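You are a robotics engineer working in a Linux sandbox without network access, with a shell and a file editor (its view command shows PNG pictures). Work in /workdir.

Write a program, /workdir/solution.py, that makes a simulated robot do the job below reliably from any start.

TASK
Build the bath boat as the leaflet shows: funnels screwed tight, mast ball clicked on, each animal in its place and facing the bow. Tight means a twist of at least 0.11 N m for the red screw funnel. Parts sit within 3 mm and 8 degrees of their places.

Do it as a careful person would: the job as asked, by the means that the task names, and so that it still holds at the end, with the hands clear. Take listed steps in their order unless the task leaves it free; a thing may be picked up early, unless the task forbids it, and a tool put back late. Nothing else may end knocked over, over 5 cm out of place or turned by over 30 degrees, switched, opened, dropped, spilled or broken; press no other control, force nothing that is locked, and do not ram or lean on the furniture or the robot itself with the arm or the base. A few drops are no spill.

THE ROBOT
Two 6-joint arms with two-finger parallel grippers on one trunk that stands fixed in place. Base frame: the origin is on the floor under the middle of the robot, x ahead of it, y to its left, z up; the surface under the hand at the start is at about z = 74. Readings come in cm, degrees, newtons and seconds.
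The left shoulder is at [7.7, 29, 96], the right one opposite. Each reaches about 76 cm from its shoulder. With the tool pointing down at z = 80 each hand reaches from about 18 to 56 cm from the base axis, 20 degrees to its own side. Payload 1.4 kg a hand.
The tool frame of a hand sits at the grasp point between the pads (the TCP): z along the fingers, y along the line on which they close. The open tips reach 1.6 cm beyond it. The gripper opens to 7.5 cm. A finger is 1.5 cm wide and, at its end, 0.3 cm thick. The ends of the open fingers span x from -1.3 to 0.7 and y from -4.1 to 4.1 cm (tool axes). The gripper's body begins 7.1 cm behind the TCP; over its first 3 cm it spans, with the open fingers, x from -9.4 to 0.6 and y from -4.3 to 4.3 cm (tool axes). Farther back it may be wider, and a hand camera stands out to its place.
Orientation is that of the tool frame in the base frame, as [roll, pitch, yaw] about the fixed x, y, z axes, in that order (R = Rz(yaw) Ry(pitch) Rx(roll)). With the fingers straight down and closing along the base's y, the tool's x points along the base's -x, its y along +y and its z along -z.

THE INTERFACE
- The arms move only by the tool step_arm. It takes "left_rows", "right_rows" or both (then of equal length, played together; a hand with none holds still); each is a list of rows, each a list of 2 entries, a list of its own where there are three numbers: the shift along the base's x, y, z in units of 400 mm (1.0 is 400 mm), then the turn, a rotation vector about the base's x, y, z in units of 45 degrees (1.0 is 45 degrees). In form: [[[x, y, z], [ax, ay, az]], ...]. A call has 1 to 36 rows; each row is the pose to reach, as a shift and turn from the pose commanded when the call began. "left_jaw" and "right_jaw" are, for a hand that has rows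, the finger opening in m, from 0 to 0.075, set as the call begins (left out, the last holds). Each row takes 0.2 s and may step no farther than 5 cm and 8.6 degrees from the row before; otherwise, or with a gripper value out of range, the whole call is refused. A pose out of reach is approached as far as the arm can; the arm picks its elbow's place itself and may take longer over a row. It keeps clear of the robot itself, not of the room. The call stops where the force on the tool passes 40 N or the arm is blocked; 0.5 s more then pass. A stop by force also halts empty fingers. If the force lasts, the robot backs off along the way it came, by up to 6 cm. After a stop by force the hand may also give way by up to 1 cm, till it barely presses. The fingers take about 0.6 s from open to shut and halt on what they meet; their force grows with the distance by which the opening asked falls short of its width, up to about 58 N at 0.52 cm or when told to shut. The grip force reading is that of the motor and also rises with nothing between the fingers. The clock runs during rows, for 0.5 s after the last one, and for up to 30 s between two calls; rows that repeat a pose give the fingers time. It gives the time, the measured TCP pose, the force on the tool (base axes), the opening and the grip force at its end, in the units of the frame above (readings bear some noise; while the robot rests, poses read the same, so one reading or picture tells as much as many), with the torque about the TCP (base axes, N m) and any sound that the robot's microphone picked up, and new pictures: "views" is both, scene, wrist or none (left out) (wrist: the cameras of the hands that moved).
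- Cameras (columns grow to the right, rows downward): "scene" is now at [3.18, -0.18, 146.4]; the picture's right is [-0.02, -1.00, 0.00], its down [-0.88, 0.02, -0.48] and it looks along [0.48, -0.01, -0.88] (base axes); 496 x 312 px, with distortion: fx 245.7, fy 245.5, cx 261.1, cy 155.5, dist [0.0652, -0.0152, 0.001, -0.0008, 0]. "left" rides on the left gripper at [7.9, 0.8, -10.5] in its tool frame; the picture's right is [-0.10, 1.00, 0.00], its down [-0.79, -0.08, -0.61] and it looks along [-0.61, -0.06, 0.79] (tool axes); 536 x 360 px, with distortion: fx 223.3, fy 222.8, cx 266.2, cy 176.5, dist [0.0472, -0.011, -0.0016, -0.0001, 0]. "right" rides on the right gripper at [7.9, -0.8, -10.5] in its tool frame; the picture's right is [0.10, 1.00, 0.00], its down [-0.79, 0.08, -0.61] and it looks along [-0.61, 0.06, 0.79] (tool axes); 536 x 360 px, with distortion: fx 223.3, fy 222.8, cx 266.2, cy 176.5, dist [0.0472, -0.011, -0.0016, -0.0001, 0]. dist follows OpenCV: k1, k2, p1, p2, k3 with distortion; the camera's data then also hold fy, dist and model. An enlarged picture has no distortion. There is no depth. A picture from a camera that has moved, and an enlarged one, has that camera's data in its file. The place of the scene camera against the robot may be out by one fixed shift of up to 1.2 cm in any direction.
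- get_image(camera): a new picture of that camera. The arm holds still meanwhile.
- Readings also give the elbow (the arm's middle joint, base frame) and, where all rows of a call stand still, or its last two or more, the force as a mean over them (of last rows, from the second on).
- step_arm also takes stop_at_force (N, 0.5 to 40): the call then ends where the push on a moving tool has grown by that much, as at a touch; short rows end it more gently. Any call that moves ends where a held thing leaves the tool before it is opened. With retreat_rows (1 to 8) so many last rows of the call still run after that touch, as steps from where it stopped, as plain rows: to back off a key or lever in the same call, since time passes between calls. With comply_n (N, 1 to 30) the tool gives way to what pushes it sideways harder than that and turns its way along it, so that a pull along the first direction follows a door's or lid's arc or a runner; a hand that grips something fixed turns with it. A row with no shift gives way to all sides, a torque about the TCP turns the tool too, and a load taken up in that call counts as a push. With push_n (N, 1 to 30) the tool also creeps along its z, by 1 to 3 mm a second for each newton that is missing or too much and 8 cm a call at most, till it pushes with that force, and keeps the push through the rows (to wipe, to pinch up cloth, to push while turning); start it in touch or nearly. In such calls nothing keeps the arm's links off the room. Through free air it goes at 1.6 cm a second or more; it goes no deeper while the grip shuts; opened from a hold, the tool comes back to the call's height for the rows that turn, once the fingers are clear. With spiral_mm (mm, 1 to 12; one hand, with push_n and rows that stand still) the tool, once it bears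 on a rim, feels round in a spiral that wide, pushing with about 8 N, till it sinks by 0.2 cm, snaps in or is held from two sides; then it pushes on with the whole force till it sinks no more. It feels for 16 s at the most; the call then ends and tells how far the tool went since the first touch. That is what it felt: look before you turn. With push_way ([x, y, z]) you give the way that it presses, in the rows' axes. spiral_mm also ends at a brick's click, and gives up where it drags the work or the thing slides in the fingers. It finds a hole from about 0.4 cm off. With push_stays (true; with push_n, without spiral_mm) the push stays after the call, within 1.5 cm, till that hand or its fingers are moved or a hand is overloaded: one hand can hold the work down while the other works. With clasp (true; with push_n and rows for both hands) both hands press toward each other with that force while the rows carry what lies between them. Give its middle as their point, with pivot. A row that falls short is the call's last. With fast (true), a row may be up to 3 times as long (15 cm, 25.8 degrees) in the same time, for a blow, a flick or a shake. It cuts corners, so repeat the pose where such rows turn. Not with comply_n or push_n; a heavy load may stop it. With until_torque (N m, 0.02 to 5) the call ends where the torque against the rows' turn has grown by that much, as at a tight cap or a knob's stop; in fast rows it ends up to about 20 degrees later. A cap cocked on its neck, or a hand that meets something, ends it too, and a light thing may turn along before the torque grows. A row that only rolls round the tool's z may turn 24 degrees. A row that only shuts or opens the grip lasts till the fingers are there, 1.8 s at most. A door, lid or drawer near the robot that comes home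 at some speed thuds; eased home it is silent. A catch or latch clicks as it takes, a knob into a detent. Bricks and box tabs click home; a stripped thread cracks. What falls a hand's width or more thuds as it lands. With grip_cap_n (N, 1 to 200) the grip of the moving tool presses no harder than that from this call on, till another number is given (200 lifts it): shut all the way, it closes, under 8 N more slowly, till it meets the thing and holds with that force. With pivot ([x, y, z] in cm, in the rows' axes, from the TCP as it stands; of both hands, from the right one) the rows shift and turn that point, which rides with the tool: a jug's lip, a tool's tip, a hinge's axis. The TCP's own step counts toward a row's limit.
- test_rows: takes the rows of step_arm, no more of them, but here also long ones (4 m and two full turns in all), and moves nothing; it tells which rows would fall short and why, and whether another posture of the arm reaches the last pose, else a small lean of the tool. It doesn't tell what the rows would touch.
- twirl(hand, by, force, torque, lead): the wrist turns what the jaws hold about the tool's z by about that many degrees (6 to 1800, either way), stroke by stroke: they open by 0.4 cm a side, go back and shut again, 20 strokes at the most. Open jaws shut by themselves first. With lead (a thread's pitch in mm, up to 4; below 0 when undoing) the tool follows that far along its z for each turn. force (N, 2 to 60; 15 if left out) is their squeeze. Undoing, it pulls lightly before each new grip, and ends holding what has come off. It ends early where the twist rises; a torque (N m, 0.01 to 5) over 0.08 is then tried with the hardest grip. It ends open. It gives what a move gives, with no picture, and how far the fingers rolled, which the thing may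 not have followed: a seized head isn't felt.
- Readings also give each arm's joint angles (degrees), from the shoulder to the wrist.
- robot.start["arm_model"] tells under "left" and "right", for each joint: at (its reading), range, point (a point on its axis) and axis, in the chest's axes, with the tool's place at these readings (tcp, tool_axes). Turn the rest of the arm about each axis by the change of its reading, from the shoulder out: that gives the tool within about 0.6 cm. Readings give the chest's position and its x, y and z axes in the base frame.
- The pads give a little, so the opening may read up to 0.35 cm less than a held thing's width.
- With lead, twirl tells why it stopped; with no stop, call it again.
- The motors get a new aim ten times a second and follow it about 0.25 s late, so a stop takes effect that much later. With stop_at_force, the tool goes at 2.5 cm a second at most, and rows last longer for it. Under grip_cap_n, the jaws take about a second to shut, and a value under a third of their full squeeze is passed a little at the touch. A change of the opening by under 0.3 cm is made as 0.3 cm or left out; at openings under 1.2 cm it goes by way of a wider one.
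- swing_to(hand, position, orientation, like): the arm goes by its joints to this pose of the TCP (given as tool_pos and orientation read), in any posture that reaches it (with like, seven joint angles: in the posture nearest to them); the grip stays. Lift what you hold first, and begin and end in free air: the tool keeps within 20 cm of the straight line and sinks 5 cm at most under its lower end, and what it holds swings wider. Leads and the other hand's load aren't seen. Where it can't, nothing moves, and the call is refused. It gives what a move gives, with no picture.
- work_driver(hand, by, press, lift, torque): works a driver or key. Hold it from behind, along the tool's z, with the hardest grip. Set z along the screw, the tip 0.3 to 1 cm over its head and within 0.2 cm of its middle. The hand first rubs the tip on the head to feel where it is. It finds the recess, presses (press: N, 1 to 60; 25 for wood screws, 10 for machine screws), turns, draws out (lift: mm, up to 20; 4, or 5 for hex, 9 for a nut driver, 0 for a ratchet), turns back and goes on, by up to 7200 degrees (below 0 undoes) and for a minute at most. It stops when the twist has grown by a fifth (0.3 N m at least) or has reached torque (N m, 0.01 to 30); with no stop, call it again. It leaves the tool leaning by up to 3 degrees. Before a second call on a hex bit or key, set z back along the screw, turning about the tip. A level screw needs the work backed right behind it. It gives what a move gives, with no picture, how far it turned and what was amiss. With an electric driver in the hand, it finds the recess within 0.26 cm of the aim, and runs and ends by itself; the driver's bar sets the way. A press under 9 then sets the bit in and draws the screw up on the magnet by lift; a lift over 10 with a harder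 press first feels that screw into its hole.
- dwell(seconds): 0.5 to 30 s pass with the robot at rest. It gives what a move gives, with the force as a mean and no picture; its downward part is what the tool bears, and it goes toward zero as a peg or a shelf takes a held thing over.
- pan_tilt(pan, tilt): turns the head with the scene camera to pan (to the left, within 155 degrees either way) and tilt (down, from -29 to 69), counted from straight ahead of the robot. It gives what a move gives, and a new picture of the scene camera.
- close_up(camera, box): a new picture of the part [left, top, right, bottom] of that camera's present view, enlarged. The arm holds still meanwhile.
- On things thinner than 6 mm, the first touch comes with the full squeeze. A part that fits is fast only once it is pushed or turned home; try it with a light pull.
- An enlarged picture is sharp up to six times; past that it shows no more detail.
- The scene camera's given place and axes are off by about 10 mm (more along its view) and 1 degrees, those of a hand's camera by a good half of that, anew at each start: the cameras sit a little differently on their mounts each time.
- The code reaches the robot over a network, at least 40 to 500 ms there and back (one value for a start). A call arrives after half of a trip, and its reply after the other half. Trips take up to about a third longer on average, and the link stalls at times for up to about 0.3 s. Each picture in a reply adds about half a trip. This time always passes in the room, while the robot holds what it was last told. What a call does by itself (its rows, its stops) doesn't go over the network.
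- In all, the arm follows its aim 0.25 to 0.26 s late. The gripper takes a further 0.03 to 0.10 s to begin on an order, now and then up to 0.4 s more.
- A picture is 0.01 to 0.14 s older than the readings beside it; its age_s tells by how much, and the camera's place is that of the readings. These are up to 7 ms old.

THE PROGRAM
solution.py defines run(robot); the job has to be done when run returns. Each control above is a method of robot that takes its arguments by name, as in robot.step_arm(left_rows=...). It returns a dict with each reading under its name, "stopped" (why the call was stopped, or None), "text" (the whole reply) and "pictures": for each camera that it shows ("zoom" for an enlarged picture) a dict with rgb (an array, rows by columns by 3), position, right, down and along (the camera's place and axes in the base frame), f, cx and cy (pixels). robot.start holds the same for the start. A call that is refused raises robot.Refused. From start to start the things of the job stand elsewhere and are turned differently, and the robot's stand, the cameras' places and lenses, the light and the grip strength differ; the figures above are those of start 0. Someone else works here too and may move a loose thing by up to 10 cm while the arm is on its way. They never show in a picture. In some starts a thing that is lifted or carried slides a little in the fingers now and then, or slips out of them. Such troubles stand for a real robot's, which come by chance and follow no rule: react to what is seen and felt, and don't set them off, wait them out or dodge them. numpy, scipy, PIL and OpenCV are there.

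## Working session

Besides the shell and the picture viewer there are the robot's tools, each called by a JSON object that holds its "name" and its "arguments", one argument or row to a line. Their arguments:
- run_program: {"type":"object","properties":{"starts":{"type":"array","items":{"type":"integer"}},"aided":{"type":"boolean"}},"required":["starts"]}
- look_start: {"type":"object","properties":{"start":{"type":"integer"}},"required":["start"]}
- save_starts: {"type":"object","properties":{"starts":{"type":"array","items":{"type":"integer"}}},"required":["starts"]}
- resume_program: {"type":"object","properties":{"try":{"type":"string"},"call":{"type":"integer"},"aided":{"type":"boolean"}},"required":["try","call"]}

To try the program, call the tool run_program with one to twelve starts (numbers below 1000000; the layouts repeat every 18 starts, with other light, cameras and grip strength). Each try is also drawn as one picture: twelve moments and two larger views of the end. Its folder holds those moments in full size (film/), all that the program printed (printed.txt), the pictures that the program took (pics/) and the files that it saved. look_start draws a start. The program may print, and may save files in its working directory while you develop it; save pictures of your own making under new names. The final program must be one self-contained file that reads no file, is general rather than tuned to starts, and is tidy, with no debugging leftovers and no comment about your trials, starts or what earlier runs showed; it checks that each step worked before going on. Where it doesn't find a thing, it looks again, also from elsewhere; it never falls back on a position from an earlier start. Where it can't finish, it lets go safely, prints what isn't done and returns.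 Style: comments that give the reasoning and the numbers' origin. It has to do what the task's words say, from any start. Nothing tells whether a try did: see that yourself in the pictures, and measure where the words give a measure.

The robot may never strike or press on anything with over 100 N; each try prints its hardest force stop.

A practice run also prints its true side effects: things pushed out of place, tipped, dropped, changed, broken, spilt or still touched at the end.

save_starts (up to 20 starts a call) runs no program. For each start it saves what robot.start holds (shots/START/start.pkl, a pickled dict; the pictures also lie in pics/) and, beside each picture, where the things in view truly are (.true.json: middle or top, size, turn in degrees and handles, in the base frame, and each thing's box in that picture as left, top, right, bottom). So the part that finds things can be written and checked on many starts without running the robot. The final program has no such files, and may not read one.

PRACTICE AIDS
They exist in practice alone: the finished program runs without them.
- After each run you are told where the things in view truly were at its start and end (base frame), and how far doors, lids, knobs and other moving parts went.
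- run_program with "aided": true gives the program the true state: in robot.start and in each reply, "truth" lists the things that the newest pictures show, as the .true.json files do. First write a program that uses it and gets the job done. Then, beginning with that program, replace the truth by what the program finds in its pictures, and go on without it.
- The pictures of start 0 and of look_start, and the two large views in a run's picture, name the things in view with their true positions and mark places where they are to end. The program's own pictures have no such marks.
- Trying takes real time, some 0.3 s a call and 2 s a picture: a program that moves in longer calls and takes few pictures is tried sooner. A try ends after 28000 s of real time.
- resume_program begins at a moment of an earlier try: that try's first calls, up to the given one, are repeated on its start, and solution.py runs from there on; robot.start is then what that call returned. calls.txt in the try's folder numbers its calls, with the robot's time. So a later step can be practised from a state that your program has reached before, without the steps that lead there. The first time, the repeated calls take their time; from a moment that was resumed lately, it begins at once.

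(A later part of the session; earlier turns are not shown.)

```bash
cd /workdir && cat src/70_handling.py
```

```text
# --------------------------------------------------------------------------
# Picking and placing
# --------------------------------------------------------------------------

PITCH = 0.2          # of the funnels' thread (cm), from how far they sink with each turn
THREAD = 1.2         # and its length
TIGHT = 0.2          # N m: nearly twice what is asked, since the twist is read only roughly
ROLL_FRICTION = 0.08  # what the wrist's torque reads while it turns freely


def hand_over(part, seat, height, aside=(0, 0), yaw=0):
    """The hand's pose with the part that it holds that far over its seat."""
    if seat.support is None:
        return raised(seat.T, height) @ inverse(part.local)
    return seat.T @ upright(*aside, height, yaw) @ inverse(part.local)


class Handler(Seeker):
    def over(self, part, hand):
        """By how much the hand must rise for its fingertips to be level with the part's top."""
        return max(part.points()[:, 2].max() - apply(hand, (0, 0, 1.6))[2], 0) + 0.3

    def grasp(self, part, later):
        """Shuts on the part with the arm and the grip that suit what comes later.
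        Gives the arm, and the hand's pose in the part's axes."""
        kind = part.kind
        for attempt in range(4):
            cost, arm, turn, k = self.best_grip(part, later)
            if cost == np.inf:
                raise Trouble(f'the {part.name} is out of reach')
            planned = part.T @ kind.turns[turn] @ kind.approaches[k]
            self.make_way(arm)
            self.go(arm, lifted(arm, arm.posture(planned), min(self.over(part, planned), 7) + 2.5))
            arm.set_jaws(kind.widths[k] + 2 * SPARE)
            arm.stroke(arm.modelled(arm.target))
            self.refind(arm, part)
            goal = part.T @ kind.turns[turn] @ kind.approaches[k]
            change = difference(goal, planned)
            if (length(change[:3]) < 1.5 and length(change[3:]) < 0.25 * (1 + attempt)
                    and self.pick_costs(arm, part, part.T)[turn, k] < np.inf):
                break
            if self.best_grip(part, {arm: later[arm]})[0] < cost + 2:
                later = {arm: later[arm]}
        else:
            raise Trouble(f"the {part.name} doesn't keep still")
        self.come_down(arm, part, goal)
        miss = inverse(goal) @ arm.hand.T
        arm.set_jaws(0, 6, grip_cap_n=kind.squeeze)
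        trace('grip', part, arm, cost, 'tilt', 180 - lean_of(goal), 'miss', miss[:3, 3], 'width', kind.widths[k], arm.opening,
              np.degrees(arm.q).round())
        if arm.opening < 0.6 * kind.widths[k] - 0.1:
            arm.set_jaws(kind.widths[k] + 2 * SPARE)
            arm.shunned.append(arm.q)
            raise Trouble(f'the fingers missed the {part.name}')
        # The pads centre the part between them and square it up; the rest of the miss stays.
        stays = pose(miss[:3, 3] * (1, 0, 1), rotation(rotation_vector(miss[:3, :3]) * (0, 1, 0)))
        return arm, kind.grips[k] @ stays

    def come_down(self, arm, part, goal):
        """With the elbow nearly straight a stroke may miss by millimetres; the next one allows for that."""
        q, aim = arm.posture(goal), goal
        arm.stroke(arm.modelled(lifted(arm, q, self.over(part, goal) + 0.5)))
        arm.slide(arm.modelled(lifted(arm, q, 0.6)))
        for _ in range(3):
            arm.stroke(aim, free=False)
            miss = (goal - arm.hand.T)[:3, 3]
            trace('come down', part, miss)
            if length(miss) < 0.3:
                break
            aim = shifted(aim, np.clip(0.6 * miss, -0.3, 0.3))
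        arm.settle()
        if length(miss) > 0.75:
            arm.shunned.append(q)
            raise Trouble(f"the fingers don't get round the {part.name}")

    def leave(self, arm, part):
        arm.slide(arm.modelled(lifted(arm, arm.target, min(self.over(part, arm.hand.T), 7) + 1.5)))

    def hold(self, arm, part, grip):
        part.parent, part.local, arm.held = arm.hand, inverse(grip), part
        arm.free_bias, arm.load_width, arm.taken_at, arm.fumbles = arm.bias.copy(), arm.opening, arm.q, 0
        arm.load_doubt, arm.load_support = grip_doubt(part, (0.15, 0.06, 0.15), (1.5, 2, 3)), 0.0

    def pick(self, part, later):
        arm, grip = self.grasp(part, later)
        self.hold(arm, part, grip)
        arm.slide(arm.modelled(lifted(arm, arm.target, 3)))
        self.check_load(arm)
        return arm

    def let_go(self, arm, seat):
        """Opens just enough, and leaves straight upward."""
        part, arm.bias = arm.held, arm.free_bias
        arm.settle()
        arm.set_jaws(arm.opening + 0.2 + 2 * RELEASE)
        part.attach(seat.support)
        part.local = raised(part.local, -max(misfit(part, seat)[0][2], 0) if seat.fall else 0)
        arm.held = None
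        self.leave(arm, part)

    def tow_plan(self):
        """A better site to which the boat can slide freely, one of the parts that the posts
        run through as a handle, and what that handle's grips cost on the way."""
        hull, start = self.hull, self.hull.local
        handles = [part for part in self.parts if part.done and part.name in ('hull', 'deck', 'cabin', 'roof')]
        for site in self.building_sites()[:150:3]:
            way = np.array([between(start, site, share) for share in np.linspace(0, 1, 30)])
            room = self.standing_room(hull, way)[0]
            if awkwardness(site) < awkwardness(start) - 0.5 and room.min() > min(room[0], 1) - 0.2:
                later = {handle: dict.fromkeys(self.free_arms(), 0) for handle in handles}
                for hull.local, handle, arm in itertools.product(way[14::15], handles, self.free_arms()):
                    later[handle][arm] += self.pick_costs(arm, handle, handle.T)
                hull.local = start
                costs = {handle: self.best_grip(handle, later[handle])[0] for handle in handles}
                handle = min(costs, key=costs.get)
                if costs[handle] < np.inf:
                    return site, handle, later[handle]

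    def tow(self, site, handle, later):
        hull = self.hull
        arm, _ = self.grasp(handle, later)
        start, hold = hull.local, inverse(hull.local) @ arm.hand.T
        self.site, self.boat_moved = site, True
        try:
            arm.follow([arm.posture(between(start, site, share) @ hold) for share in np.linspace(0, 1, 36)[1:]])
        finally:
            hull.local = levelled(arm.hand.T @ inverse(hold))
            arm.settle()
            arm.set_jaws(arm.opening + 2 * SPARE)
        trace('tow', handle, arm, start, site, hull.local)
        self.leave(arm, handle)

    def trim(self, pennant):
        """Under the ball the pennant can't be lifted any more. The fingers turn it
        by closing on its flag where that ought to be, 20 degrees at a time."""
        seat, opening = self.seat(pennant), 4.0

        def pinches():
            turn = misfit(pennant, seat)[2]
            return seat.T @ upright(0, 0, 0, turn - np.clip(turn, -20, 20)) @ np.array(
                [row[0] for row in grips((-2.9, 0, 2.3), 0, (0, 180), (0.6,))])

        costs = [posture_costs(arm, pinches(), opening, self.obstacles(arm, pennant), 0) for arm in self.arms]
        number, k = np.unravel_index(np.argmin(costs), np.shape(costs))
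        arm = self.arms[number]
        if np.min(costs) == np.inf:
            raise Trouble("the pennant's flag is out of reach")
        self.make_way(arm)
        self.go(arm, lifted(arm, arm.posture(pinches()[k]), 4))
        arm.set_jaws(opening)
        arm.stroke(arm.modelled(arm.target))
        self.refind(arm, pennant)
        self.come_down(arm, pennant, pinches()[k])
        arm.set_jaws(0.25, 6)
        pennant.local = pennant.local @ upright(0, 0, 0, -np.clip(misfit(pennant, seat)[2], -20, 20))
        arm.set_jaws(opening)
        self.leave(arm, pennant)

    def draw_near(self, buoy):
        """A buoy that lies beyond a grip's reach is drawn closer with the shut fingertips, which
        bear on its near side with 3 N."""

        def choice(arms):
            costs = np.array([self.hook_costs(arm, buoy) for arm in arms])
            if costs.min() == np.inf:
                raise Trouble('the buoy is out of reach')
            number, *k = np.unravel_index(costs.argmin(), costs.shape)
            return arms[number], tuple(k)

        arm, k = choice(self.free_arms())
        self.make_way(arm)
        self.go(arm, lifted(arm, arm.posture(hooks(buoy, 0)[k]), 3.5))
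        arm.set_jaws(5)
        arm.stroke(arm.modelled(arm.target))
        self.refind(arm, buoy)
        _, k = choice([arm])
        way = [hooks(buoy, drawn)[k] for drawn in np.linspace(0, DRAW, 21)]
        arm.set_jaws(0, 6, grip_cap_n=10)
        self.come_down(arm, buoy, way[0])
        arm.bear([1, 2, 3])
        arm.follow([arm.posture(T) for T in way[1:]], force=3)
        buoy.local = shifted(buoy.local, (way[-1] - way[0])[:3, 3])
        trace('drawn', buoy, arm, k, buoy.T)
        self.leave(arm, buoy)

    def place(self, arm, seat):
        part = arm.held
        costs = self.place_costs(arm, part, seat).ravel()
        if costs.min() == np.inf:
            raise Trouble(f"the {part.name} can't be put in place as it is held")
        part.local = part.local @ inverse(part.kind.turns[costs.argmin()])   # a turn that leaves it as it is
        goal = functools.partial(hand_over, part, seat)
        self.make_way(arm)
        if seat.support is not None:
            self.check_boat()
        self.go(arm, lifted(arm, arm.posture(goal(seat.entry + 1)), 2))
        arm.stroke(goal(seat.entry + 1), tip=apply(part.T, seat.point))
        if seat.support is not None or part.kind.rests:
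            self.watch(arm, seat, goal)
        if seat.support is None:
            self.check_load(arm)
            arm.stroke(goal(0.7))
            arm.slide(goal(-0.3), 0.3)
        else:
            part.support, part.home = seat.support, seat.local
            self.hover(arm, seat, goal)
            {'funnel': self.screw, 'ball': self.click}.get(part.name, self.insert)(arm, seat, goal)
        self.finish(arm, seat)

    def watch(self, arm, seat, goal):
        """Has the other hand look on while this one puts its part in and leaves again."""
        ends = [arm.posture(goal(0, yaw=-angle)) for angle in range(0, SWEEP * (arm.held.name == 'funnel') + 1, 30)]
        self.post_observer(arm, arm.held, apply(raised(seat.T, seat.entry), seat.point),
                           ends[:1] + [lifted(arm, q, max(9, seat.entry + 3)) for q in ends])

    def finish(self, arm, seat):
        part = arm.held
        self.let_go(arm, seat)
        if part.done:   # felt to be tight, or heard to click
            part.local = part.home
        else:
            self.confirm(arm, part, seat)
        if self.observer is not None:
            self.park(self.observer)

    def hover(self, arm, seat, goal):
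        """Brings the held part to rest just over its seat."""
        for attempt in range(4):
            shift, lean, turn = self.measure(arm, seat)
            if attempt and length(shift[:2]) < 0.15 and lean < 2 and abs(turn) < 2:
                break
            if self.place_costs(arm, arm.held, seat).ravel()[0] == np.inf and (lean > 6 or abs(turn) > 6):
                raise Trouble(f'the {arm.held.name} has shifted too far in the fingers')
            arm.stroke(goal(seat.entry + 0.7), tip=apply(arm.held.T, seat.point))

    def enter(self, arm, seat, goal, entered):
        """Comes down, with 2 N at most, till the part has entered. A miss leaves it resting on
        the rim, where it is measured to aim better. Gives the aim that worked."""
        part, aside = arm.held, np.zeros(2)
        for attempt in range(12):
            # The cameras may be half a millimetre out, so later tries feel round their aim.
            probe = 0.03 * math.sqrt(max(attempt - 2, 0)) * np.array([math.cos(2.4 * attempt), math.sin(2.4 * attempt)])
            arm.stroke(goal(seat.entry - 0.6, aside + probe), free=False, tip=apply(part.T, seat.point))
            trace('try', part, attempt, *misfit(part, seat), 'entry', seat.entry, 'aside', aside, probe)
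            shift = self.measure(arm, seat)[0]
            if entered(shift):
                return aside + probe
            aside -= np.clip(0.3 * (shift[:2] - probe), -0.1, 0.1)
        arm.fumbles += 1
        arm.shunned.append(arm.q)
        raise Trouble(f"the {part.name} doesn't find its place")

    def insert(self, arm, seat, goal):
        def entered(shift):
            return shift[2] < seat.entry - 0.28 and length(shift[:2]) < 0.4

        def down(shift):
            return shift[2] < seat.fall + 0.2

        for attempt in range(4):
            if not entered(misfit(arm.held, seat)[0]):
                aside = self.enter(arm, seat, goal, entered)
                if not (seat.fall and down(misfit(arm.held, seat)[0])):
                    arm.slide(goal(seat.fall or -0.4, aside), 0.4)
            else:   # it binds on the way, so it is drawn back a little and set straight
                arm.stroke(goal(seat.fall - 0.2 - 0.2 * attempt), free=False)
            trace('down', arm.held, *misfit(arm.held, seat))
            if down(misfit(arm.held, seat)[0]) or down(self.measure(arm, seat)[0]):
                return
        raise Trouble(f"the {arm.held.name} doesn't go down")

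    def click(self, arm, seat, goal):
        """Presses the ball on, harder and harder till it is heard to take."""
        self.enter(arm, seat, goal, lambda shift: shift[2] < seat.entry - 0.4 and length(shift[:2]) < 0.2)
        arm.settle()
        arm.set_jaws(0, 3, grip_cap_n=FULL_SQUEEZE)
        for force in range(4, 33, 4):
            reply = arm.bear([force - 2, force, force])
            trace('press', force, *misfit(arm.held, seat), np.degrees(arm.q - arm.target).round(1))
            heard = 'snap' in reply['text'] or 'click' in reply['text']
            if heard:
                break
        arm.bear(np.linspace(force, 0, 5))
        arm.held.done = heard or self.measure(arm, seat)[0][2] < 0.15
        if not arm.held.done:
            arm.fumbles += 1
            raise Trouble("the ball doesn't click on")

    def screw(self, arm, seat, goal):
        self.enter(arm, seat, goal, lambda shift: length(shift[:2]) < 0.08)
        self.run_down(arm, seat, goal, THREAD)

    def screw_further(self, funnel):
        """Takes a funnel anew that was let go on its thread."""
        seat = Seat(funnel.support, funnel.home)

        def set_on_post():
            funnel.local = raised(seat.local, np.clip(misfit(funnel, seat)[0][2], 0, THREAD))
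            return misfit(funnel, seat)[0][2]

        set_on_post()
        arm, _ = self.grasp(funnel, {arm: self.place_costs(arm, funnel, seat) for arm in self.free_arms()})
        height = set_on_post()
        self.hold(arm, funnel, inverse(funnel.T) @ arm.hand.T)
        goal = functools.partial(hand_over, funnel, seat)
        self.watch(arm, seat, goal)
        self.run_down(arm, seat, goal, height)
        self.finish(arm, seat)

    def run_down(self, arm, seat, goal, height):
        """Turns the funnel down in half turns of the hand, then tightens it. Once it is on the
        thread it counts as part of the boat: if the hand rose with it, the boat would come along."""
        part, drifts = arm.held, {looker: looker.drift for looker in self.lookers(arm)}

        def turn(angles, **options):
            """Gives whether the hand got there."""
            try:
                arm.follow([arm.posture(goal(height + PITCH * angle / 360, yaw=angle)) for angle in angles], **options)
            except Stopped:
                return False
            return True

        def tighten():
            """The boat would turn along at 0.13 N m; 10 N from above hold it for three times that."""
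            arm.bear([3, 6, 10])
            twists = [0, 0]
            for angle in range(-3, -90, -3):
                if min(twists[-2:]) > TIGHT or not turn([angle + 1.5, angle], force=10):
                    break
                twists.append(arm.twist - ROLL_FRICTION)
                trace('tighten', angle, arm.twist, np.degrees(arm.q - arm.target).round(1))
            arm.settle()
            arm.bear([6, 3, 0])
            return min(twists[-2:]) > TIGHT

        home, misgivings = False, 0
        for _ in range(18):   # twelve half turns are needed
            yaw = yaw_of(arm.hand.T)
            if home and height < 0.25:
                part.slack = not tighten()
                if not part.slack:
                    return
                misgivings += 1
            else:   # slowly near the end, since the stop comes a quarter of a second late
                home = not turn(np.linspace(0, -SWEEP, 24 if height > 0.3 else 46)[1:], force=1.5, until_torque=0.06)
            part.done = part.slack = True
            angle = wrapped(yaw_of(arm.hand.T) - yaw + 90) - 90
            height = max(height + PITCH * angle / 360, 0)
            seen, support = self.funnel_height(arm, seat, height, drifts)
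            trace('turn', angle, 'twist', arm.twist, 'height', height, seen, support, 'opening', arm.opening)
            if support > 0.55:
                height = seen
            misgivings += (support <= 0.55) + (abs(arm.opening - arm.load_width) > 0.3)
            if misgivings >= 3:
                break
            arm.settle()
            arm.set_jaws(arm.load_width + 2 * SPARE)
            turn(np.linspace(angle, 0, 24))
            with contextlib.suppress(Stopped):
                arm.stroke(goal(height))
            arm.settle()
            arm.set_jaws(0, 6, grip_cap_n=40 if home else 12)
        raise Trouble("a funnel doesn't get tight")
```

```bash
cd /workdir && cat src/65_watch.py
```

```text
# --------------------------------------------------------------------------
# Measuring while working: the hand, what it holds and the boat against each other
# --------------------------------------------------------------------------

def grip_doubt(part, shift, turn):
    """Doubt of a held part's pose in the hand's axes: it turns about the pads. No camera can
    tell how the ball is turned, so that is taken to stay as it was picked up."""
    return about_point(spread(shift, 0.05 if part.name == 'ball' else turn), part.local[:3, 3] - (0, 0, 1))


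def levelled(T):
    return upright(T[0, 3], T[1, 3], TABLE, yaw_of(T))


def misfit(part, seat):
    """How far the part is from its seat: the shift of its entering point in the seat's axes,
    its lean and its turn."""
    T = inverse(seat.T) @ part.T
    turn = 0.0 if part.kind.symmetry == ROUND else wrapped(yaw_of(T), part.kind.symmetry)
    return apply(T, seat.point) - seat.point, lean_of(T), turn


def seated(part, seat):
    """Within the task's 3 mm and 8 degrees, less what the cameras may be out. Once a part is
    down, its seat leaves it 2 mm of play at most, so sideways a rough check will do."""
    shift, lean, turn = misfit(part, seat)
    return abs(shift[2]) < 0.22 and length(shift[:2]) < 0.35 and lean < 6 and abs(turn) < 6


class Watcher(Planner):
    def make_way(self, arm):
        if self.other(arm).held is None:
            self.park(self.other(arm))

    def boat_points(self, target):
        """Points of the boat near the target, and the target itself."""
        points = np.vstack([target] + [part.points() for part in self.parts if part.done])
        return points[np.linalg.norm(points - target, axis=1) < (6 if self.deck.done else 12)]

    def post_observer(self, arm, part, target, postures):
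        """One camera is unsure of distances and of a part's lean. So the free hand looks on
        from the side, clear of all the postures that the working arm is going to take."""
        other = self.other(arm)
        if other.held is None:
            columns = np.vstack([self.columns(other), arm_columns(arm, postures)])
            _, q = self.viewpoint(other, target, (15, 45), [part.points(), self.boat_points(target)], columns,
                                  unit(target - arm.camera.T[:3, 3]))
            trace('observer', other, _, q if q is None else np.degrees(q).round())
            if q is not None:
                self.go(other, q)
                other.stroke(other.modelled(q))
                self.observer = other

    def lookers(self, arm):
        return [arm] + [self.observer] * (self.observer is not None)

    def look(self, arm, points):
        """The whole picture and an enlargement of the points, from this hand and from its observer."""
        return [picture for looker in self.lookers(arm) for picture in (looker.eye.whole(), looker.eye.zoom(points, 1))]

    def fit(self, doubts, pictures, things, reaches):
        fit = Fit(doubts, [(pictures, things, self.scenery())], reaches, 160)
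        for arm in self.arms:
            arm.keep_drift()
        return fit

    def check_table(self):
        """Someone else works here too: are the loose parts that the head sees still in their places?"""
        blockers = [arm_spheres(arm, arm.q[None], arm.opening, arm.held) for arm in self.arms]
        middles = np.vstack([middles[0] for middles, _ in blockers]
                            + [np.linspace(*arm.linkage.joints(arm.q)[:2], 6) for arm in self.arms])
        radii = np.concatenate([radii for _, radii in blockers] + [[6] * 12]) + 1.5
        eye = self.head.frame.T[:3, 3]
        loose = [part for part in self.parts if part.known and part.parent is None and not part.done and np.all(
            np.linalg.norm(np.cross(middles - eye, unit(part.T[:3, 3] - eye)), axis=1) > radii + part.kind.girth)]
        for side in (1, -1):
            parts = [part for part in loose if side * part.T[1, 3] >= 0]
            picture = self.head.zoom(np.vstack([part.points() for part in parts]), 3) if parts else None
            for part in parts:
                share = colour_share(picture, part, self.scenery())
                trace('share', part, share, part.share)
                if share < 0.4 * part.share:
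                    part.known = False
                part.share = share
        if not all(part.known for part in loose):
            raise Trouble('something has been moved')

    def check_boat(self):
        """The same for the boat, before a hand carries something over it."""
        top = self.deck if self.deck.done else self.hull
        fit = self.fit({self.hull: on_table(0.3, 1)}, [self.head.zoom(top.points(), 2)], [top], (0.6, 0.3))
        support, count = fit.support(top)
        trace('boat', support, count, fit)
        fit.undo()
        if support < 0.45 and count > 60:
            self.boat_moved = True
            raise Trouble('the boat has been moved')

    def refind(self, arm, part):
        """With the hand over a loose part, see exactly where it is. Someone may have moved it."""
        others, expected = self.scenery(), part.local
        if part.parent is None:
            picture = arm.eye.zoom(part.points(), 2)
            doubts = {arm.hand: self.hand_doubt(arm, 1.5) + spread((0, 0, 0.15))}
            merit = recognise(picture, part, others, 1.8, 12 if part.kind.radius > 10 else 180, doubts)
            if merit < 0.6 and part.kind.rests:   # it may lie otherwise than it seemed from afar
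                ground = pose((*apply(expected, part.kind.middle)[:2], apply(expected, part.kind.points)[:, 2].min()))
                merit = recognise(picture, part, others, 2.5, 180, doubts,
                                  [part.local, ground] + [ground @ rest for rest in part.kind.rests])
            if part.name.endswith('body') and standing(part.T):
                square_up(picture, part, others)
            arm.keep_drift()
        else:
            merit = self.locate(arm, part, spread(0.2, 3))
        trace('refind', part, merit, difference(part.local, expected), lean_of(part.T))
        # Shifted along its length, the deck still shows half of its edges in their places.
        if merit < (0.6 if part is self.deck and not part.done else 0.35):
            part.local = expected
            if part.done:
                self.boat_moved = True
            else:
                part.doubt()
            raise Trouble(f"the {part.name} isn't where it was")

    def see_load(self, arm, pictures, slack):
        """Follow the held part in the fingers. If it no longer fits, it may have slid, swung or
        turned. slack scales the doubt of the observer's pose."""
        part, start = arm.held, arm.held.local
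        observer = {looker.hand: self.hand_doubt(looker, slack) for looker in self.lookers(arm)[1:]}

        def attempt(guess, doubt, reaches):
            part.local = guess
            fit = Fit({part: doubt, **observer}, [(pictures, [part], self.scenery())], reaches, 160)
            result = *fit.support(part), part.local, doubt
            trace('attempt', part, result[0], difference(part.local, start), fit)
            fit.undo()
            return result

        best = attempt(start, arm.load_doubt + grip_doubt(part, 0.03, 0.7), (0.3, 0.12, 0.05))
        if best[1] < 25:   # hidden from this side, so nothing can be told
            return best[-1]
        if best[0] < max(0.9 * arm.load_support, 0.65):
            wide, record = grip_doubt(part, (0.4, 0.15, 0.4), (4, 12, 8)), best[0]
            guesses = [(0, 0, 0), (0.5, 0, 0)]
            guesses += [(0.2, swing, 0) for swing in (14, -14, 30, -30)] * (part.name != 'ball')
            guesses += [(0, 0, 22), (0, 0, -22)] * (part.kind.symmetry != ROUND)
            for number, (slide, swing, spin) in enumerate(guesses):
                if number > 3 and best[0] > 0.6:
                    break
                guess = pose((0, 0, 1 + slide), about('y', swing)) @ pose((0, 0, -1)) @ start @ upright(0, 0, 0, spin)
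                result = attempt(guess, wide, (0.7, 0.3, 0.12, 0.05))
                # A wrong pose may fit up to 0.15 better by chance; a true slip gains far more.
                score = result[0] - 0.05 - min(length(difference(result[2], start)[3:]), 0.13)
                if score > record and result[1] > best[1] / 2:
                    best, record = result, score
        arm.load_support, _, part.local, doubt = best
        trace('load', part, arm.load_support, difference(part.local, start))
        if arm.load_support < 0.3:
            part.local, part.known = start, False
            raise Trouble(f"the {part.name} isn't in the fingers")
        return doubt

    def check_load(self, arm):
        self.see_load(arm, self.look(arm, arm.held.points()), 1.5)

    def boat_doubts(self, things):
        """Takes these parts of the boat to be in their seats, and gives their doubts: the
        boat may have been nudged, and each part on it has a little play."""
        for part in things:
            part.local = levelled(part.local) if part is self.hull else part.home
        return {part: on_table(0.4, 2) if part is self.hull else spread((0.04, 0.04, 0.02), (0.5, 0.5, 1.5))
                for part in things}

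    def see_boat(self, arm, pictures, support):
        """Fits the hands and the boat to each other. A held part ties the two hands together.
        Gives the boat's parts that were used, and what doubt is left of all."""
        things = list(dict.fromkeys(support.lineage() + [self.deck] * self.deck.done))
        doubts = {**{looker.hand: self.hand_doubt(looker, 2) for looker in self.lookers(arm)}, **self.boat_doubts(things)}
        held, results = [part for part in self.parts if part.parent is arm.hand], []
        # A wide search may take a long edge for its neighbour, and a part that has slid misleads.
        for seen, reach in [(things + held, 0.8), (things, 0.3)] + [(things, 0.8)] * len(held):
            fit = Fit(doubts, [(pictures, seen, self.scenery())], (reach, 0.3), 160)
            shares, counts = np.transpose([fit.support(thing) for thing in things])
            results.append((shares @ counts / max(counts.sum(), 1), max(shares[counts > 40], default=1),
                            [frame.local for frame in doubts]))
            fit.undo()
            if results[-1][0] > 0.6:
                break
        trace('see boat', [result[0] for result in results])
        _, clearest, places = max(results, key=lambda result: result[0])
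        for frame, local in zip(doubts, places):
            frame.local = local
        for looker in self.lookers(arm):
            looker.keep_drift()
        if clearest < 0.35:
            self.boat_moved = True
            raise Trouble("the boat isn't where it was")
        return things, {frame: doubt / 4 for frame, doubt in doubts.items()}

    def measure(self, arm, seat):
        """The held part against its seat."""
        part = arm.held
        near = np.linalg.norm(part.kind.points - seat.point, axis=1) < 6
        pictures = self.look(arm, np.vstack([part.points()[near], apply(raised(seat.T, seat.entry), [seat.point])]))
        things, doubts = self.see_boat(arm, pictures, seat.support)
        grip, doubt = part.local, self.see_load(arm, pictures, 0.5)
        if length(difference(part.local, grip)[:3]) > 0.25:   # it has slipped, which has misled the first fit
            self.see_boat(arm, pictures, seat.support)
        fit = self.fit({part: doubt, **doubts}, pictures, [part] + things, (0.15, 0.06))
        arm.load_doubt = fit.doubt(part)
        trace('measure', part, *misfit(part, seat), ['%.2f' % fit.support(thing)[0] for thing in [part] + things],
              'drift', *[looker.drift[:3] for looker in self.lookers(arm)], fit)
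        return misfit(part, seat)

    def locate(self, arm, part, doubt, guesses=None):
        """A part on the boat, and the boat itself. Gives the share of its edges that were found."""
        pictures = self.look(arm, part.points())
        things, doubts = self.see_boat(arm, pictures, part.parent)
        best = (-1, None)
        for part.local in guesses or [part.local]:
            fit = self.fit({**doubts, part: doubt}, pictures, things + [part], (0.5, 0.2, 0.08))
            best = max(best, (fit.support(part)[0], part.local), key=lambda entry: entry[0])
            trace('locate', part, part.local, fit.support(part)[0], 'hull', fit.support(self.hull)[0], self.hull.T, fit)
            if best[0] > 0.7:
                break
        support, part.local = best
        return support

    def funnel_height(self, arm, seat, guess, drifts):
        """How far the held funnel has still to go down its thread, and how well it was seen. The
        roof leads the fit, since the deck's many long edges are easily confused from here. Each
        look starts from the same drifts of the hands, or the errors of a dozen would add up."""
        part, grip = arm.held, arm.held.local
        roof = next(other for other in self.parts if other.name == 'roof')
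        for looker, drift in drifts.items():
            looker.drift = drift
            looker.update_frames()
        part.parent, part.local = seat.support, raised(seat.local, guess)
        pictures, things = self.look(arm, part.points()), [self.hull, self.deck, roof]
        doubts = {**{looker.hand: self.hand_doubt(looker, 2) for looker in drifts}, **self.boat_doubts(things),
                  part: spread((0.03, 0.03, 0.06), (0.5, 0.5, 0.01))}
        try:
            self.fit(doubts, pictures, [roof, part], (0.8, 0.3))
            fit = self.fit({frame: doubt / 4 for frame, doubt in doubts.items()}, pictures, things + [part], (0.2, 0.08))
            trace('thread', misfit(part, seat)[0], ['%.2f' % fit.support(thing)[0] for thing in [part] + things], self.hull.T,
                  *[looker.drift[:3] for looker in drifts], fit)
            return misfit(part, seat)[0][2], fit.support(part)[0]
        finally:
            part.parent, part.local = arm.hand, grip

    def confirm(self, arm, part, seat):
        """After letting go: is the part where it should be?"""
        if seat.support is None:
            part.local = shifted(seat.T, (part.T - seat.T)[:3, 3] * (1, 1, 0))
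            doubts = {part: on_table(0.5, 5), **{looker.hand: self.hand_doubt(looker) for looker in self.lookers(arm)}}
            support = self.fit(doubts, self.look(arm, part.points()), [part], (0.5, 0.2, 0.08)).support(part)[0]
        elif part.name == 'wheel':   # it may have spun on its axle, which doesn't matter
            spins = [part.home @ pose(seat.point, about('y', angle)) @ pose(-seat.point) for angle in (0, 15, 30, -15)]
            support = self.locate(arm, part, about_point(spread(0.2, (3, 8, 3)), -seat.point), spins)
            part.local = pose(apply(part.local, seat.point) - seat.point, about('z', yaw_of(part.local)))
        else:
            support = self.locate(arm, part, spread(0.2, 3), [part.local, part.home, raised(part.home, seat.entry)])
        trace('confirm', part, *misfit(part, seat), support)
        if support < (0.4 if seat.support else 0.25):   # on the table it is measured anew anyway
            part.doubt()
            raise Trouble(f"the {part.name} isn't where it was put")
        if seat.support is not None and not seated(part, seat):
            raise Trouble(f"the {part.name} isn't seated")
```

```bash
cd /workdir && cat tools/at.sh tools/sum.sh; grep -n "=====\|TROUBLE\|observer\|confirm\|locate" runs/036_start67/printed.txt | cut -c1-260 | head -80
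```

```text
#!/bin/bash
# at.sh RUN_startK FROM TO : log lines between two call numbers
awk -v a=$2 -v b=$3 '$1+0>=a && $1+0<=b' /workdir/runs/$1/log.txt | grep -v "${4:- load \| attempt \|CHECKP\|survey \[\]  MISSING \[\]}" | sed "s/ drift .*//; s/ \+/ /g; s/'//g" | cut -c1-150
#!/bin/bash
# sum.sh RUN : one-line-per-step summary of all starts of a run
for d in /workdir/runs/$1_*; do echo "## $d"; python - $d <<'P'
import sys,re
L=open(sys.argv[1]+'/log.txt').read().split('\n'); out=[]; cur=None
for l in L:
    w=l.split()
    if '=====' in l: cur=[' '.join(w[4:]),0,0,[]]; out.append(cur)
    elif cur is None: continue
    elif len(w)>2 and w[2]=='try': cur[1]+=1
    elif len(w)>2 and w[2]=='stopover': cur[2]+=1
    elif 'TROUBLE' in l or 'FAILED' in l and 0 or 'Error' in l or 'REPLY' in l: cur[3].append('@'+w[0]+' '+' '.join(w[3:] if 'Error' not in l else w)[:90])
print('; '.join('%s%s%s%s'%(n,' t%d'%t if t>1 else '',' s%d'%s if s else '',' '+str(e) if e else '') for n,t,s,e in out if t>1 or s or e), '| last:',out[-1][0] if out else '',L[-2] if len(L)>1 else '')
P
done
```

```bash
cd /workdir && cat src/60_planner.py
```

```text
# --------------------------------------------------------------------------
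# Choosing the arm and the grip
# --------------------------------------------------------------------------

SPARE = 0.7     # room (cm) beside each finger on the way to a part
RELEASE = 0.45  # and when it is let go
SWEEP = 180     # degrees of one screwing stroke
DRAW = 4.0      # cm by which a buoy that lies too far is drawn closer
# For that the fingertips' lower edge bears on the inner slope of its near side or, less surely,
# on that side's crest. So the hand reaches 2 cm farther than with a grip.
HOOKS, HOOK_COSTS = map(np.array, zip(*[
    (hand_pose((x, 0, z), 0, tilt) @ pose((-0.5, 0, -1.6)), cost)
    for x, z, cost in ((-0.8, 1.0, 0), (-1.05, 1.2, 3), (-1.3, 1.2, 6)) for tilt in range(46, 62, 2)]))


class Seat:
    """Where a part goes: a pose on its support (None: the table). entry: the height over that
    pose at which it first meets what it goes into or over. point: where it does, in its own
    axes. fall: how far it has still to go when it is let go, if the fingers can't follow it."""

    def __init__(self, support, local, entry=0.0, point=(0, 0, 0), fall=0.0):
        self.support, self.local, self.entry, self.fall = support, local, entry, fall
        self.point = np.array(point, float)

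    @property
    def T(self):
        return self.local if self.support is None else self.support.T @ self.local


def drop_bad_grips(kind):
    """Keeps the grips in which the open hand doesn't touch the part itself, nor the table if
    the part always stands. A hand that is only a little too low is raised."""
    lowest = (hand_middles(kind.grips, kind.widths)[..., 2] - HAND[:, 3]).min(1)
    for poses in (kind.approaches, kind.grips):
        poses[:, 2, 3] += np.where(lowest > -0.2, np.clip(0.08 - lowest, 0, None), 0)
    middles = hand_middles(kind.approaches, kind.widths + 2 * RELEASE)
    good = (clearance(middles, HAND[:, 3], part_columns(Part('', kind))) > 0) & ((lowest > -0.2) | bool(kind.rests))
    for name in ('approaches', 'grips', 'widths', 'costs'):
        setattr(kind, name, getattr(kind, name)[good])


def posture_costs(arm, poses, openings, columns, rise, least=0.2):
    """What speaks against each hand pose (inf: it can't be taken). The hand must also get
    to rise (cm) above it, and keep the least distance from everything."""
    q, above = arm.postures(poses), poses.copy()
    above[..., 2, 3] += rise
    above = arm.postures(above)
    margin, slant = np.minimum(arm.linkage.margin(q), arm.linkage.margin(above)), slant_of(poses)
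    costs, good = np.full(margin.shape, np.inf), (margin > 5 * least) & (slant < 68 - 10 * least)
    if good.any():
        middles, radii = arm_spheres(arm, q[good], np.broadcast_to(openings, good.shape)[good])
        room, height = clearance(middles, radii, columns, 1.5), over_table(middles, radii)
        sight = np.linspace(arm.camera.local[:3, 3], (0, 0, 0), 10)[1:-2] @ poses[good, :3, :3].transpose(0, 2, 1)
        view = clearance((sight + poses[good, None, :3, 3]).astype(np.float32), np.zeros(7, np.float32), columns, 0.8)
        # A slanting hand is imprecise, as are a nearly straight elbow and a wrist bent far to the side.
        costs[good] = (np.where((room < least) | (height < least - 0.4), np.inf, 2.5 * (1.5 - room) ** 2)
                       + 20 * np.maximum(0, 0.07 - height) + np.maximum(0, 1 - margin[good] / 8) + 3 * (0.8 - view)
                       + (slant[good] / 42) ** 2 + np.maximum(0, 35 - np.degrees(above[good, 2])) / 8
                       + q[good, 4] ** 2 + 0.1 * q[good, 5] ** 2
                       + sum(5 * np.exp(-10 * ((q[good] - bad) ** 2).sum(1)) for bad in arm.shunned))
    return costs


def hooks(buoy, drawn):
    """The hand's poses, by the buoy's turns, once it has drawn the buoy that far."""
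    return buoy.T @ buoy.kind.turns[:, None] @ pose((-drawn, 0, 0)) @ HOOKS


def awkwardness(sites):
    """The boat is best built broadside on, with the stern to the left, and near enough
    for the hands to come down straight on the mast's top and on the far socket."""
    return (0.3 * np.abs(sites[..., 0, 3] - 34) + 0.12 * np.abs(sites[..., 1, 3] + 3)
            + 2 * np.abs(np.arctan2(sites[..., 0, 0], -sites[..., 1, 0])))


class Planner(Bench):
    def __init__(self, robot):
        super().__init__(robot)
        for kind in self.kinds.values():
            drop_bad_grips(kind)

    def free_arms(self):
        return [arm for arm in self.arms if arm.held is None]

    def holder(self, part):
        return next((arm for arm in self.arms if arm.held is part), None)

    def obstacles(self, arm, part):
        """The other arm counts only while it holds something else; otherwise it can make way."""
        return self.columns(arm, [part], self.other(arm).held not in (None, part))

    def pick_costs(self, arm, part, T):
        """A table of costs: the turns that leave the part as it is, by its grips."""
        kind = part.kind
        return kind.costs + posture_costs(arm, T @ kind.turns[:, None] @ kind.approaches,
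                                          np.minimum(kind.widths + 2 * SPARE, 7.5), self.obstacles(arm, part), 0)

    def place_costs(self, arm, part, seat, anew=False):
        """The same for letting go. A part that is held has just the one grip, unless it is taken anew."""
        kind = part.kind
        grips, widths, least = kind.grips, kind.widths, 0.2
        if part is arm.held and not anew:   # the grip is never quite as planned
            grips, widths, least = inverse(part.local)[None], arm.opening + 0.2, 0.0
        costs = posture_costs(arm, raised(seat.T, seat.fall) @ kind.turns[:, None] @ grips,
                              np.minimum(widths + 2 * RELEASE, 7.5), self.obstacles(arm, part),
                              seat.entry + 1 - seat.fall, least)
        if seat.support is None:
            return costs
        if part.name == 'funnel':   # from there the hand has to turn clockwise
            costs = np.mean([np.roll(costs, k, 0) for k in range(SWEEP // ROUND + 1)], 0)
        # A slanting hand sees the seat edge on, and its wrist gives way when it has to press.
        harmless, scale = (10, 4) if part.name == 'ball' else (20, 8)
        return costs + (np.maximum(slant_of(grips) - harmless, 0) / scale) ** 2

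    def hook_costs(self, arm, buoy):
        """The same for drawing a buoy closer."""
        return HOOK_COSTS + sum(posture_costs(arm, hooks(buoy, drawn), 0, self.obstacles(arm, buoy), 0)
                                for drawn in (0, DRAW))

    def later_costs(self, part, seat, arms):
        """For each arm, what its grips are going to cost at the seat, if there is one."""
        return {arm: self.place_costs(arm, part, seat, anew=True).min(0) if seat else 0 for arm in arms}

    def best_grip(self, part, later):
        """Cost, arm, and the numbers of the turn and of the grip that suit both ends."""
        options = []
        for arm, costs in later.items():
            costs = costs + self.pick_costs(arm, part, part.T)
            options.append((costs.min(), arm, *np.unravel_index(costs.argmin(), costs.shape)))
        return min(options, key=lambda option: option[0])

    def standing_room(self, part, poses, without=()):
        """At each pose, the part's distance from the other things and its overhang at the table's front."""
        points = part.kind.points[apply(poses[0], part.kind.points)[:, 2] < TABLE + 6]
        points = (points @ poses[:, :3, :3].transpose(0, 2, 1) + poses[:, None, :3, 3]).astype(np.float32)
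        riders = [other for other in self.parts if part in other.lineage()]
        columns = self.columns(self.arms[0], riders + list(without), other_arm=False)
        return (clearance(points, np.zeros(points.shape[1], np.float32), columns, 5),
                self.front - points[:, :, 0].min(1))

    def free_places(self, part, xs, ys, yaws, without=(), rest=np.eye(4)):
        """Poses on the table where the part could be put, and its distances from the others."""
        poses = np.array([upright(x, y, TABLE, yaw) for x in xs for y in ys for yaw in yaws]) @ rest
        room, overhang = self.standing_room(part, poses, without)
        good = (room > 1) & (overhang <= part.kind.radius / 6)
        return poses[good], room[good]

    def stopover(self, part, seat, first=None):
        """Where to put a part down and take it anew if no one grip suits both ends, and the cost.
        first: for each arm that may do the first leg, what its grips cost where the part is now."""
        kind, holder = part.kind, self.holder(part)
        arms = self.free_arms() + ([holder] if holder else [])
        first = first or ({holder: 0} if holder else {arm: self.pick_costs(arm, part, part.T).min(0) for arm in arms})

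        def search(poses, room, last):
            best = (np.inf, None)
            for tried, k in enumerate(np.argsort(self.random.uniform(0, 2, len(poses)) - room)[:600]):
                stop = Seat(None, poses[k])
                cost = min((costs + self.place_costs(arm, part, stop)).min() for arm, costs in first.items())
                cost += 0.1 * (5 - room[k]) ** 2
                if cost < best[0]:
                    cost += min((costs + self.pick_costs(arm, part, stop.T)).min() for arm, costs in last.items())
                    best = min(best, (cost, stop), key=lambda option: option[0])
                if tried > 60 and best[0] < 4 + tried / 30:
                    break
            return best

        xs, ys = np.arange(self.front, 57, 2.5), np.arange(-42, 43, 3.0)
        best = search(*self.free_places(part, xs, ys, [0] if kind.symmetry == ROUND else range(0, kind.symmetry, 15)),
                      self.later_costs(part, seat, arms))
        if best[1] is None and kind.rests and (slant_of(inverse(part.local)) > 56 if holder else not standing(part.T)):
            # It can't be stood up as it lies, so it is first laid down in a handier way.
            places = [self.free_places(part, xs[::2], ys[::2], range(0, 360, 30), rest=rest) for rest in kind.rests]
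            best = search(*map(np.concatenate, zip(*places)),
                          {arm: np.where(slant_of(kind.grips) < 52, 3, np.inf) for arm in arms})
        return best

    def viewpoint(self, arm, target, elevations, groups, columns, taken=np.zeros(3)):
        """A posture in which the hand's camera looks down at the target by that many degrees and
        sees most of each group of points. taken: another camera's line of sight, to be crossed."""
        bearing, elevation, distance, aside, ahead = self.random.uniform(
            (0, elevations[0], 20, -40, 0), (360, elevations[1], 38, 40, 30), (3000, 5)).T
        sights = (turns(2, np.radians(bearing)) @ turns(1, np.radians(elevation)))[:, :, 0]
        poses = np.array([hand_pose(*row) for row in zip(target - distance[:, None] * sights, bearing + aside,
                                                         90 - elevation - ahead)]) @ pose(-arm.camera.local[:3, 3])
        cameras, q = poses @ arm.camera.local, arm.postures(poses)
        # Only the top third of the picture is free of the hand's own fingers.
        u, v = (arm.eye.lens.pixels(np.einsum('nij,ni->nj', cameras[:, :3, :3], sights)) / arm.eye.lens.size).T
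        usable = np.flatnonzero((np.abs(u - 0.5) < 0.33) & (np.abs(v - 0.22) < 0.1) & (arm.linkage.margin(q) > 5)
                                & (q[:, 2] < math.radians(125)))
        if len(usable):
            middles, radii = arm_spheres(arm, q[usable], arm.opening)
            usable = usable[(clearance(middles, radii, columns, 4) > 3.5) & (over_table(middles, radii) > 6)][:70]
        things = [thing for thing in self.scenery() if arm.hand not in thing.lineage() and thing is not arm.forearm]
        points = np.vstack(groups)
        weights = [1 / (4 + np.sum((group - target) ** 2, 1)) for group in groups]
        weights = block_diag(*[weight / weight.sum() for weight in weights])
        costs = {k: distance[k] / 25 + (sights[k] @ taken) ** 2 + 0.1 * q[k, 4] ** 2
                 - 4 * np.sqrt(weights @ visible(arm.eye.lens, cameras[k], points, things)).sum() for k in usable}
        for k in sorted(costs, key=costs.get)[:8]:
            if route(arm, q[k], self.columns(arm, other_arm=self.other(arm).held is not None))[0] > 1.5:
                return costs[k], q[k]
        return np.inf, None

    def building_sites(self):
        """Poses for the hull where the deck lay at first, or close by; the best one first."""
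        x, y = self.first_seen[0][:2, 3]
        poses, room = self.free_places(self.hull, x + np.arange(-6, 12), y + np.arange(-12, 13, 1.5),
                                       (-102, -96, -90, -84, -78), [self.deck] * (not self.hull.done))
        return poses[np.argsort(awkwardness(poses) + 0.35 * np.maximum(3.5 - room, 0) ** 2)]

    def seat(self, part):
        hull, deck = self.hull, self.deck
        placed = {other.name: other for other in self.parts if other.done}
        second = part.name in placed
        animal, _, piece = part.name.partition(' ')
        if piece == 'body':
            return Seat(deck, upright(*SOCKETS[animal], DECK_TOP - SOCKET_DEPTH), SOCKET_DEPTH)
        if piece == 'head':
            body = placed[animal + ' body']
            return Seat(body, pose((0, 0, body.kind.height - PEG)), PEG)
        if part.name == 'mast':
            return Seat(deck, pose((MAST_X, 0, DECK_TOP - SOCKET_DEPTH)), SOCKET_DEPTH)
        if part.name in ('buoy', 'pennant', 'ball'):
            z = {'buoy': 1.6 + 1.2 * second, 'pennant': 8.5, 'ball': 11.55}[part.name]
            return Seat(placed['mast'], pose((0, 0, z)), 12.7 - z)
        if part.name == 'ballast':
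            return Seat(hull, pose((1.5, 0, 0.45)), 0.8, fall=0.25)
        if part.name == 'wheel':   # its paddles enter between the bearings before the axle does
            return Seat(hull, pose((-16.8, 0, 1.06)), 3.45, (0, 0, 2.11), 0.8)
        x, z = {'deck': (0, 4.5), 'cabin': (-7.5, 4.5 + DECK_TOP), 'roof': (-7.5, 8.5 + DECK_TOP),
                'funnel': (POSTS[not second], 9.5 + DECK_TOP)}[part.name]
        return Seat(hull, pose((x, 0, z)), 12.3 - z, (-7.5 if part is deck else 0, 0, 0))
```

```bash
cd /workdir && grep -n "=====\|TROUBLE\|observer\|confirm\|locate" runs/036_start67/log.txt | sed "s/ \+/ /g" | cut -c1-200 | head -70
```

```text
1: 0 0 ===== 0 setup
15: 126 133 ===== 1 hull
27: 161 215 confirm hull [-0. -0.04 0. ] 0.00 0.08 0.94
29: 161 215 ===== 2 wheel
32: 174 238 confirm deck [ 0.03 -0.36 -0. ] 0.02 0.08 0.85
37: 191 266 observer right -4.22 [ 71. -20. 124. 23. -1. 4.]
46: 214 286 locate wheel [-16.66 0.08 1.09] y-0.1 l6.2 0.53 hull 0.83 [34.37 -2.55 74. ] y-90.2 l0.0
47: 214 286 locate wheel [-17.61 0.11 1.24] y-0.1 l18.8 0.43 hull 0.83 [34.35 -2.56 74. ] y-90.3 l0.0
48: 214 286 locate wheel [-18.25 0.07 1.67] y0.0 l40.1 0.71 hull 0.82 [34.36 -2.57 74. ] y-90.2 l0.0
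49: 214 286 confirm wheel [-0.1 0.07 0.12] 0.00 0.04 0.71
51: 215 293 ===== 3 ballast
56: 230 319 observer right inf None
71: 245 331 locate ballast [ 1.5 -0.1 -0.01] y0.7 l5.3 0.81 hull 0.86 [34.34 -2.74 74. ] y-90.0 l0.0
72: 245 331 confirm ballast [-0. -0.1 -0.46] 5.29 0.74 0.81
73: 245 331 TROUBLE the ballast isn't seated
74: 253 346 locate ballast [ 1.48 -0.07 -0.01] y0.6 l6.3 0.82 hull 0.83 [34.27 -2.79 74. ] y-90.0 l0.0
79: 263 361 observer right inf None
99: 284 379 locate ballast [1.68 0.01 0.07] y-1.4 l11.6 0.73 hull 0.93 [34.4 -2.46 74. ] y-89.2 l0.0
100: 284 379 confirm ballast [ 0.18 0.01 -0.38] 11.56 -1.41 0.73
101: 284 379 TROUBLE the ballast isn't seated
102: 292 394 locate ballast [ 1.53 -0.08 0.02] y-1.7 l11.4 0.75 hull 0.89 [34.37 -2.52 74. ] y-89.3 l0.0
105: 298 408 locate ballast [1.54 0.16 0.27] y-0.6 l1.0 0.93 hull 0.93 [34.31 -2.42 74. ] y-89.2 l0.0
107: 303 417 locate ballast [1.41 0.05 0.5 ] y-0.0 l1.9 0.98 hull 0.85 [34.32 -2.43 74. ] y-89.3 l0.0
112: 308 427 TROUBLE the right arm stopped short (stopped in row 5 (right hand): the held thing left the tool; the commanded pose is now the measured one)
115: 327 437 TROUBLE the ballast is out of reach
118: 342 437 TROUBLE the ballast is out of reach
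121: 357 437 TROUBLE the ballast is out of reach
126: 374 459 observer right -6.86 [23. 76. 17. 23. 3. 6.]
129: 384 482 observer right -4.99 [ 65. -28. 118. 76. 30. 82.]
132: 392 491 ===== 4 deck
138: 411 531 observer left -3.05 [-48. -22. 98. 78. 6. 11.]
151: 439 558 locate deck [-0.01 -0.09 4.47] y-0.0 l0.2 0.79 hull 0.69 [34.27 -2.14 74. ] y-89.4 l0.0
152: 439 558 confirm deck [-0.01 -0.09 -0.01] 0.18 -0.02 0.79
154: 440 563 ===== 5 cabin
160: 458 599 observer right -3.46 [ 10. 49. 27. 92. -55. -81.]
169: 481 624 locate cabin [-7.58 -0.06 5.91] y-0.2 l0.3 0.68 hull 0.84 [34.52 -2.17 74. ] y-88.8 l0.0
170: 481 624 locate cabin [-7.57 -0.05 5.91] y-0.2 l0.2 0.68 hull 0.85 [34.54 -2.17 74. ] y-88.8 l0.0
171: 481 624 locate cabin [-7.67 -0.03 11.94] y1.2 l4.7 0.29 hull 0.43 [34.53 -2.14 74. ] y-88.8 l0.0
172: 481 624 confirm cabin [-0.08 -0.06 0.01] 0.27 -0.16 0.68
174: 482 633 ===== 6 roof
179: 497 661 observer right -4.62 [ 14. 26. 61. 66. -51. -61.]
190: 525 688 locate roof [-7.54 -0. 9.88] y-0.0 l0.7 0.82 hull 0.70 [34.24 -2.29 74. ] y-89.5 l0.0
191: 525 688 confirm roof [-0.04 -0. -0.02] 0.72 -0.05 0.82
193: 526 696 ===== 7 funnel
204: 542 728 observer right -4.55 [ 13. 25. 68. 73. -52. -78.]
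221: 597 828 TROUBLE a funnel doesn't get tight
222: 609 861 locate funnel [-4.8 0.03 11.96] y-0.1 l0.9 0.70 hull 0.86 [34.17 -2.36 74. ] y-89.4 l0.0
226: 613 870 observer left -3.96 [ 5. -25. 120. 76. 52. 79.]
251: 721 1109 ===== 8 funnel
252: 728 1126 locate deck [0. 0. 4.48] y-0.1 l0.4 0.88 hull 0.00 [37.43 -2.72 74. ] y-107.2 l0.0
264: 756 1181 observer right -3.81 [ 20. 33. 47. 81. -45. -70.]
298: 904 1475 TROUBLE a funnel doesn't get tight
299: 914 1502 locate funnel [-10.16 -0.05 11.11] y0.1 l0.9 0.58 hull 0.77 [33.86 -0.29 74. ] y-82.3 l0.0
303: 918 1511 observer right -3.49 [ 20. 34. 45. 69. -52. -56.]
319: 945 1557 ===== 9 mast
```

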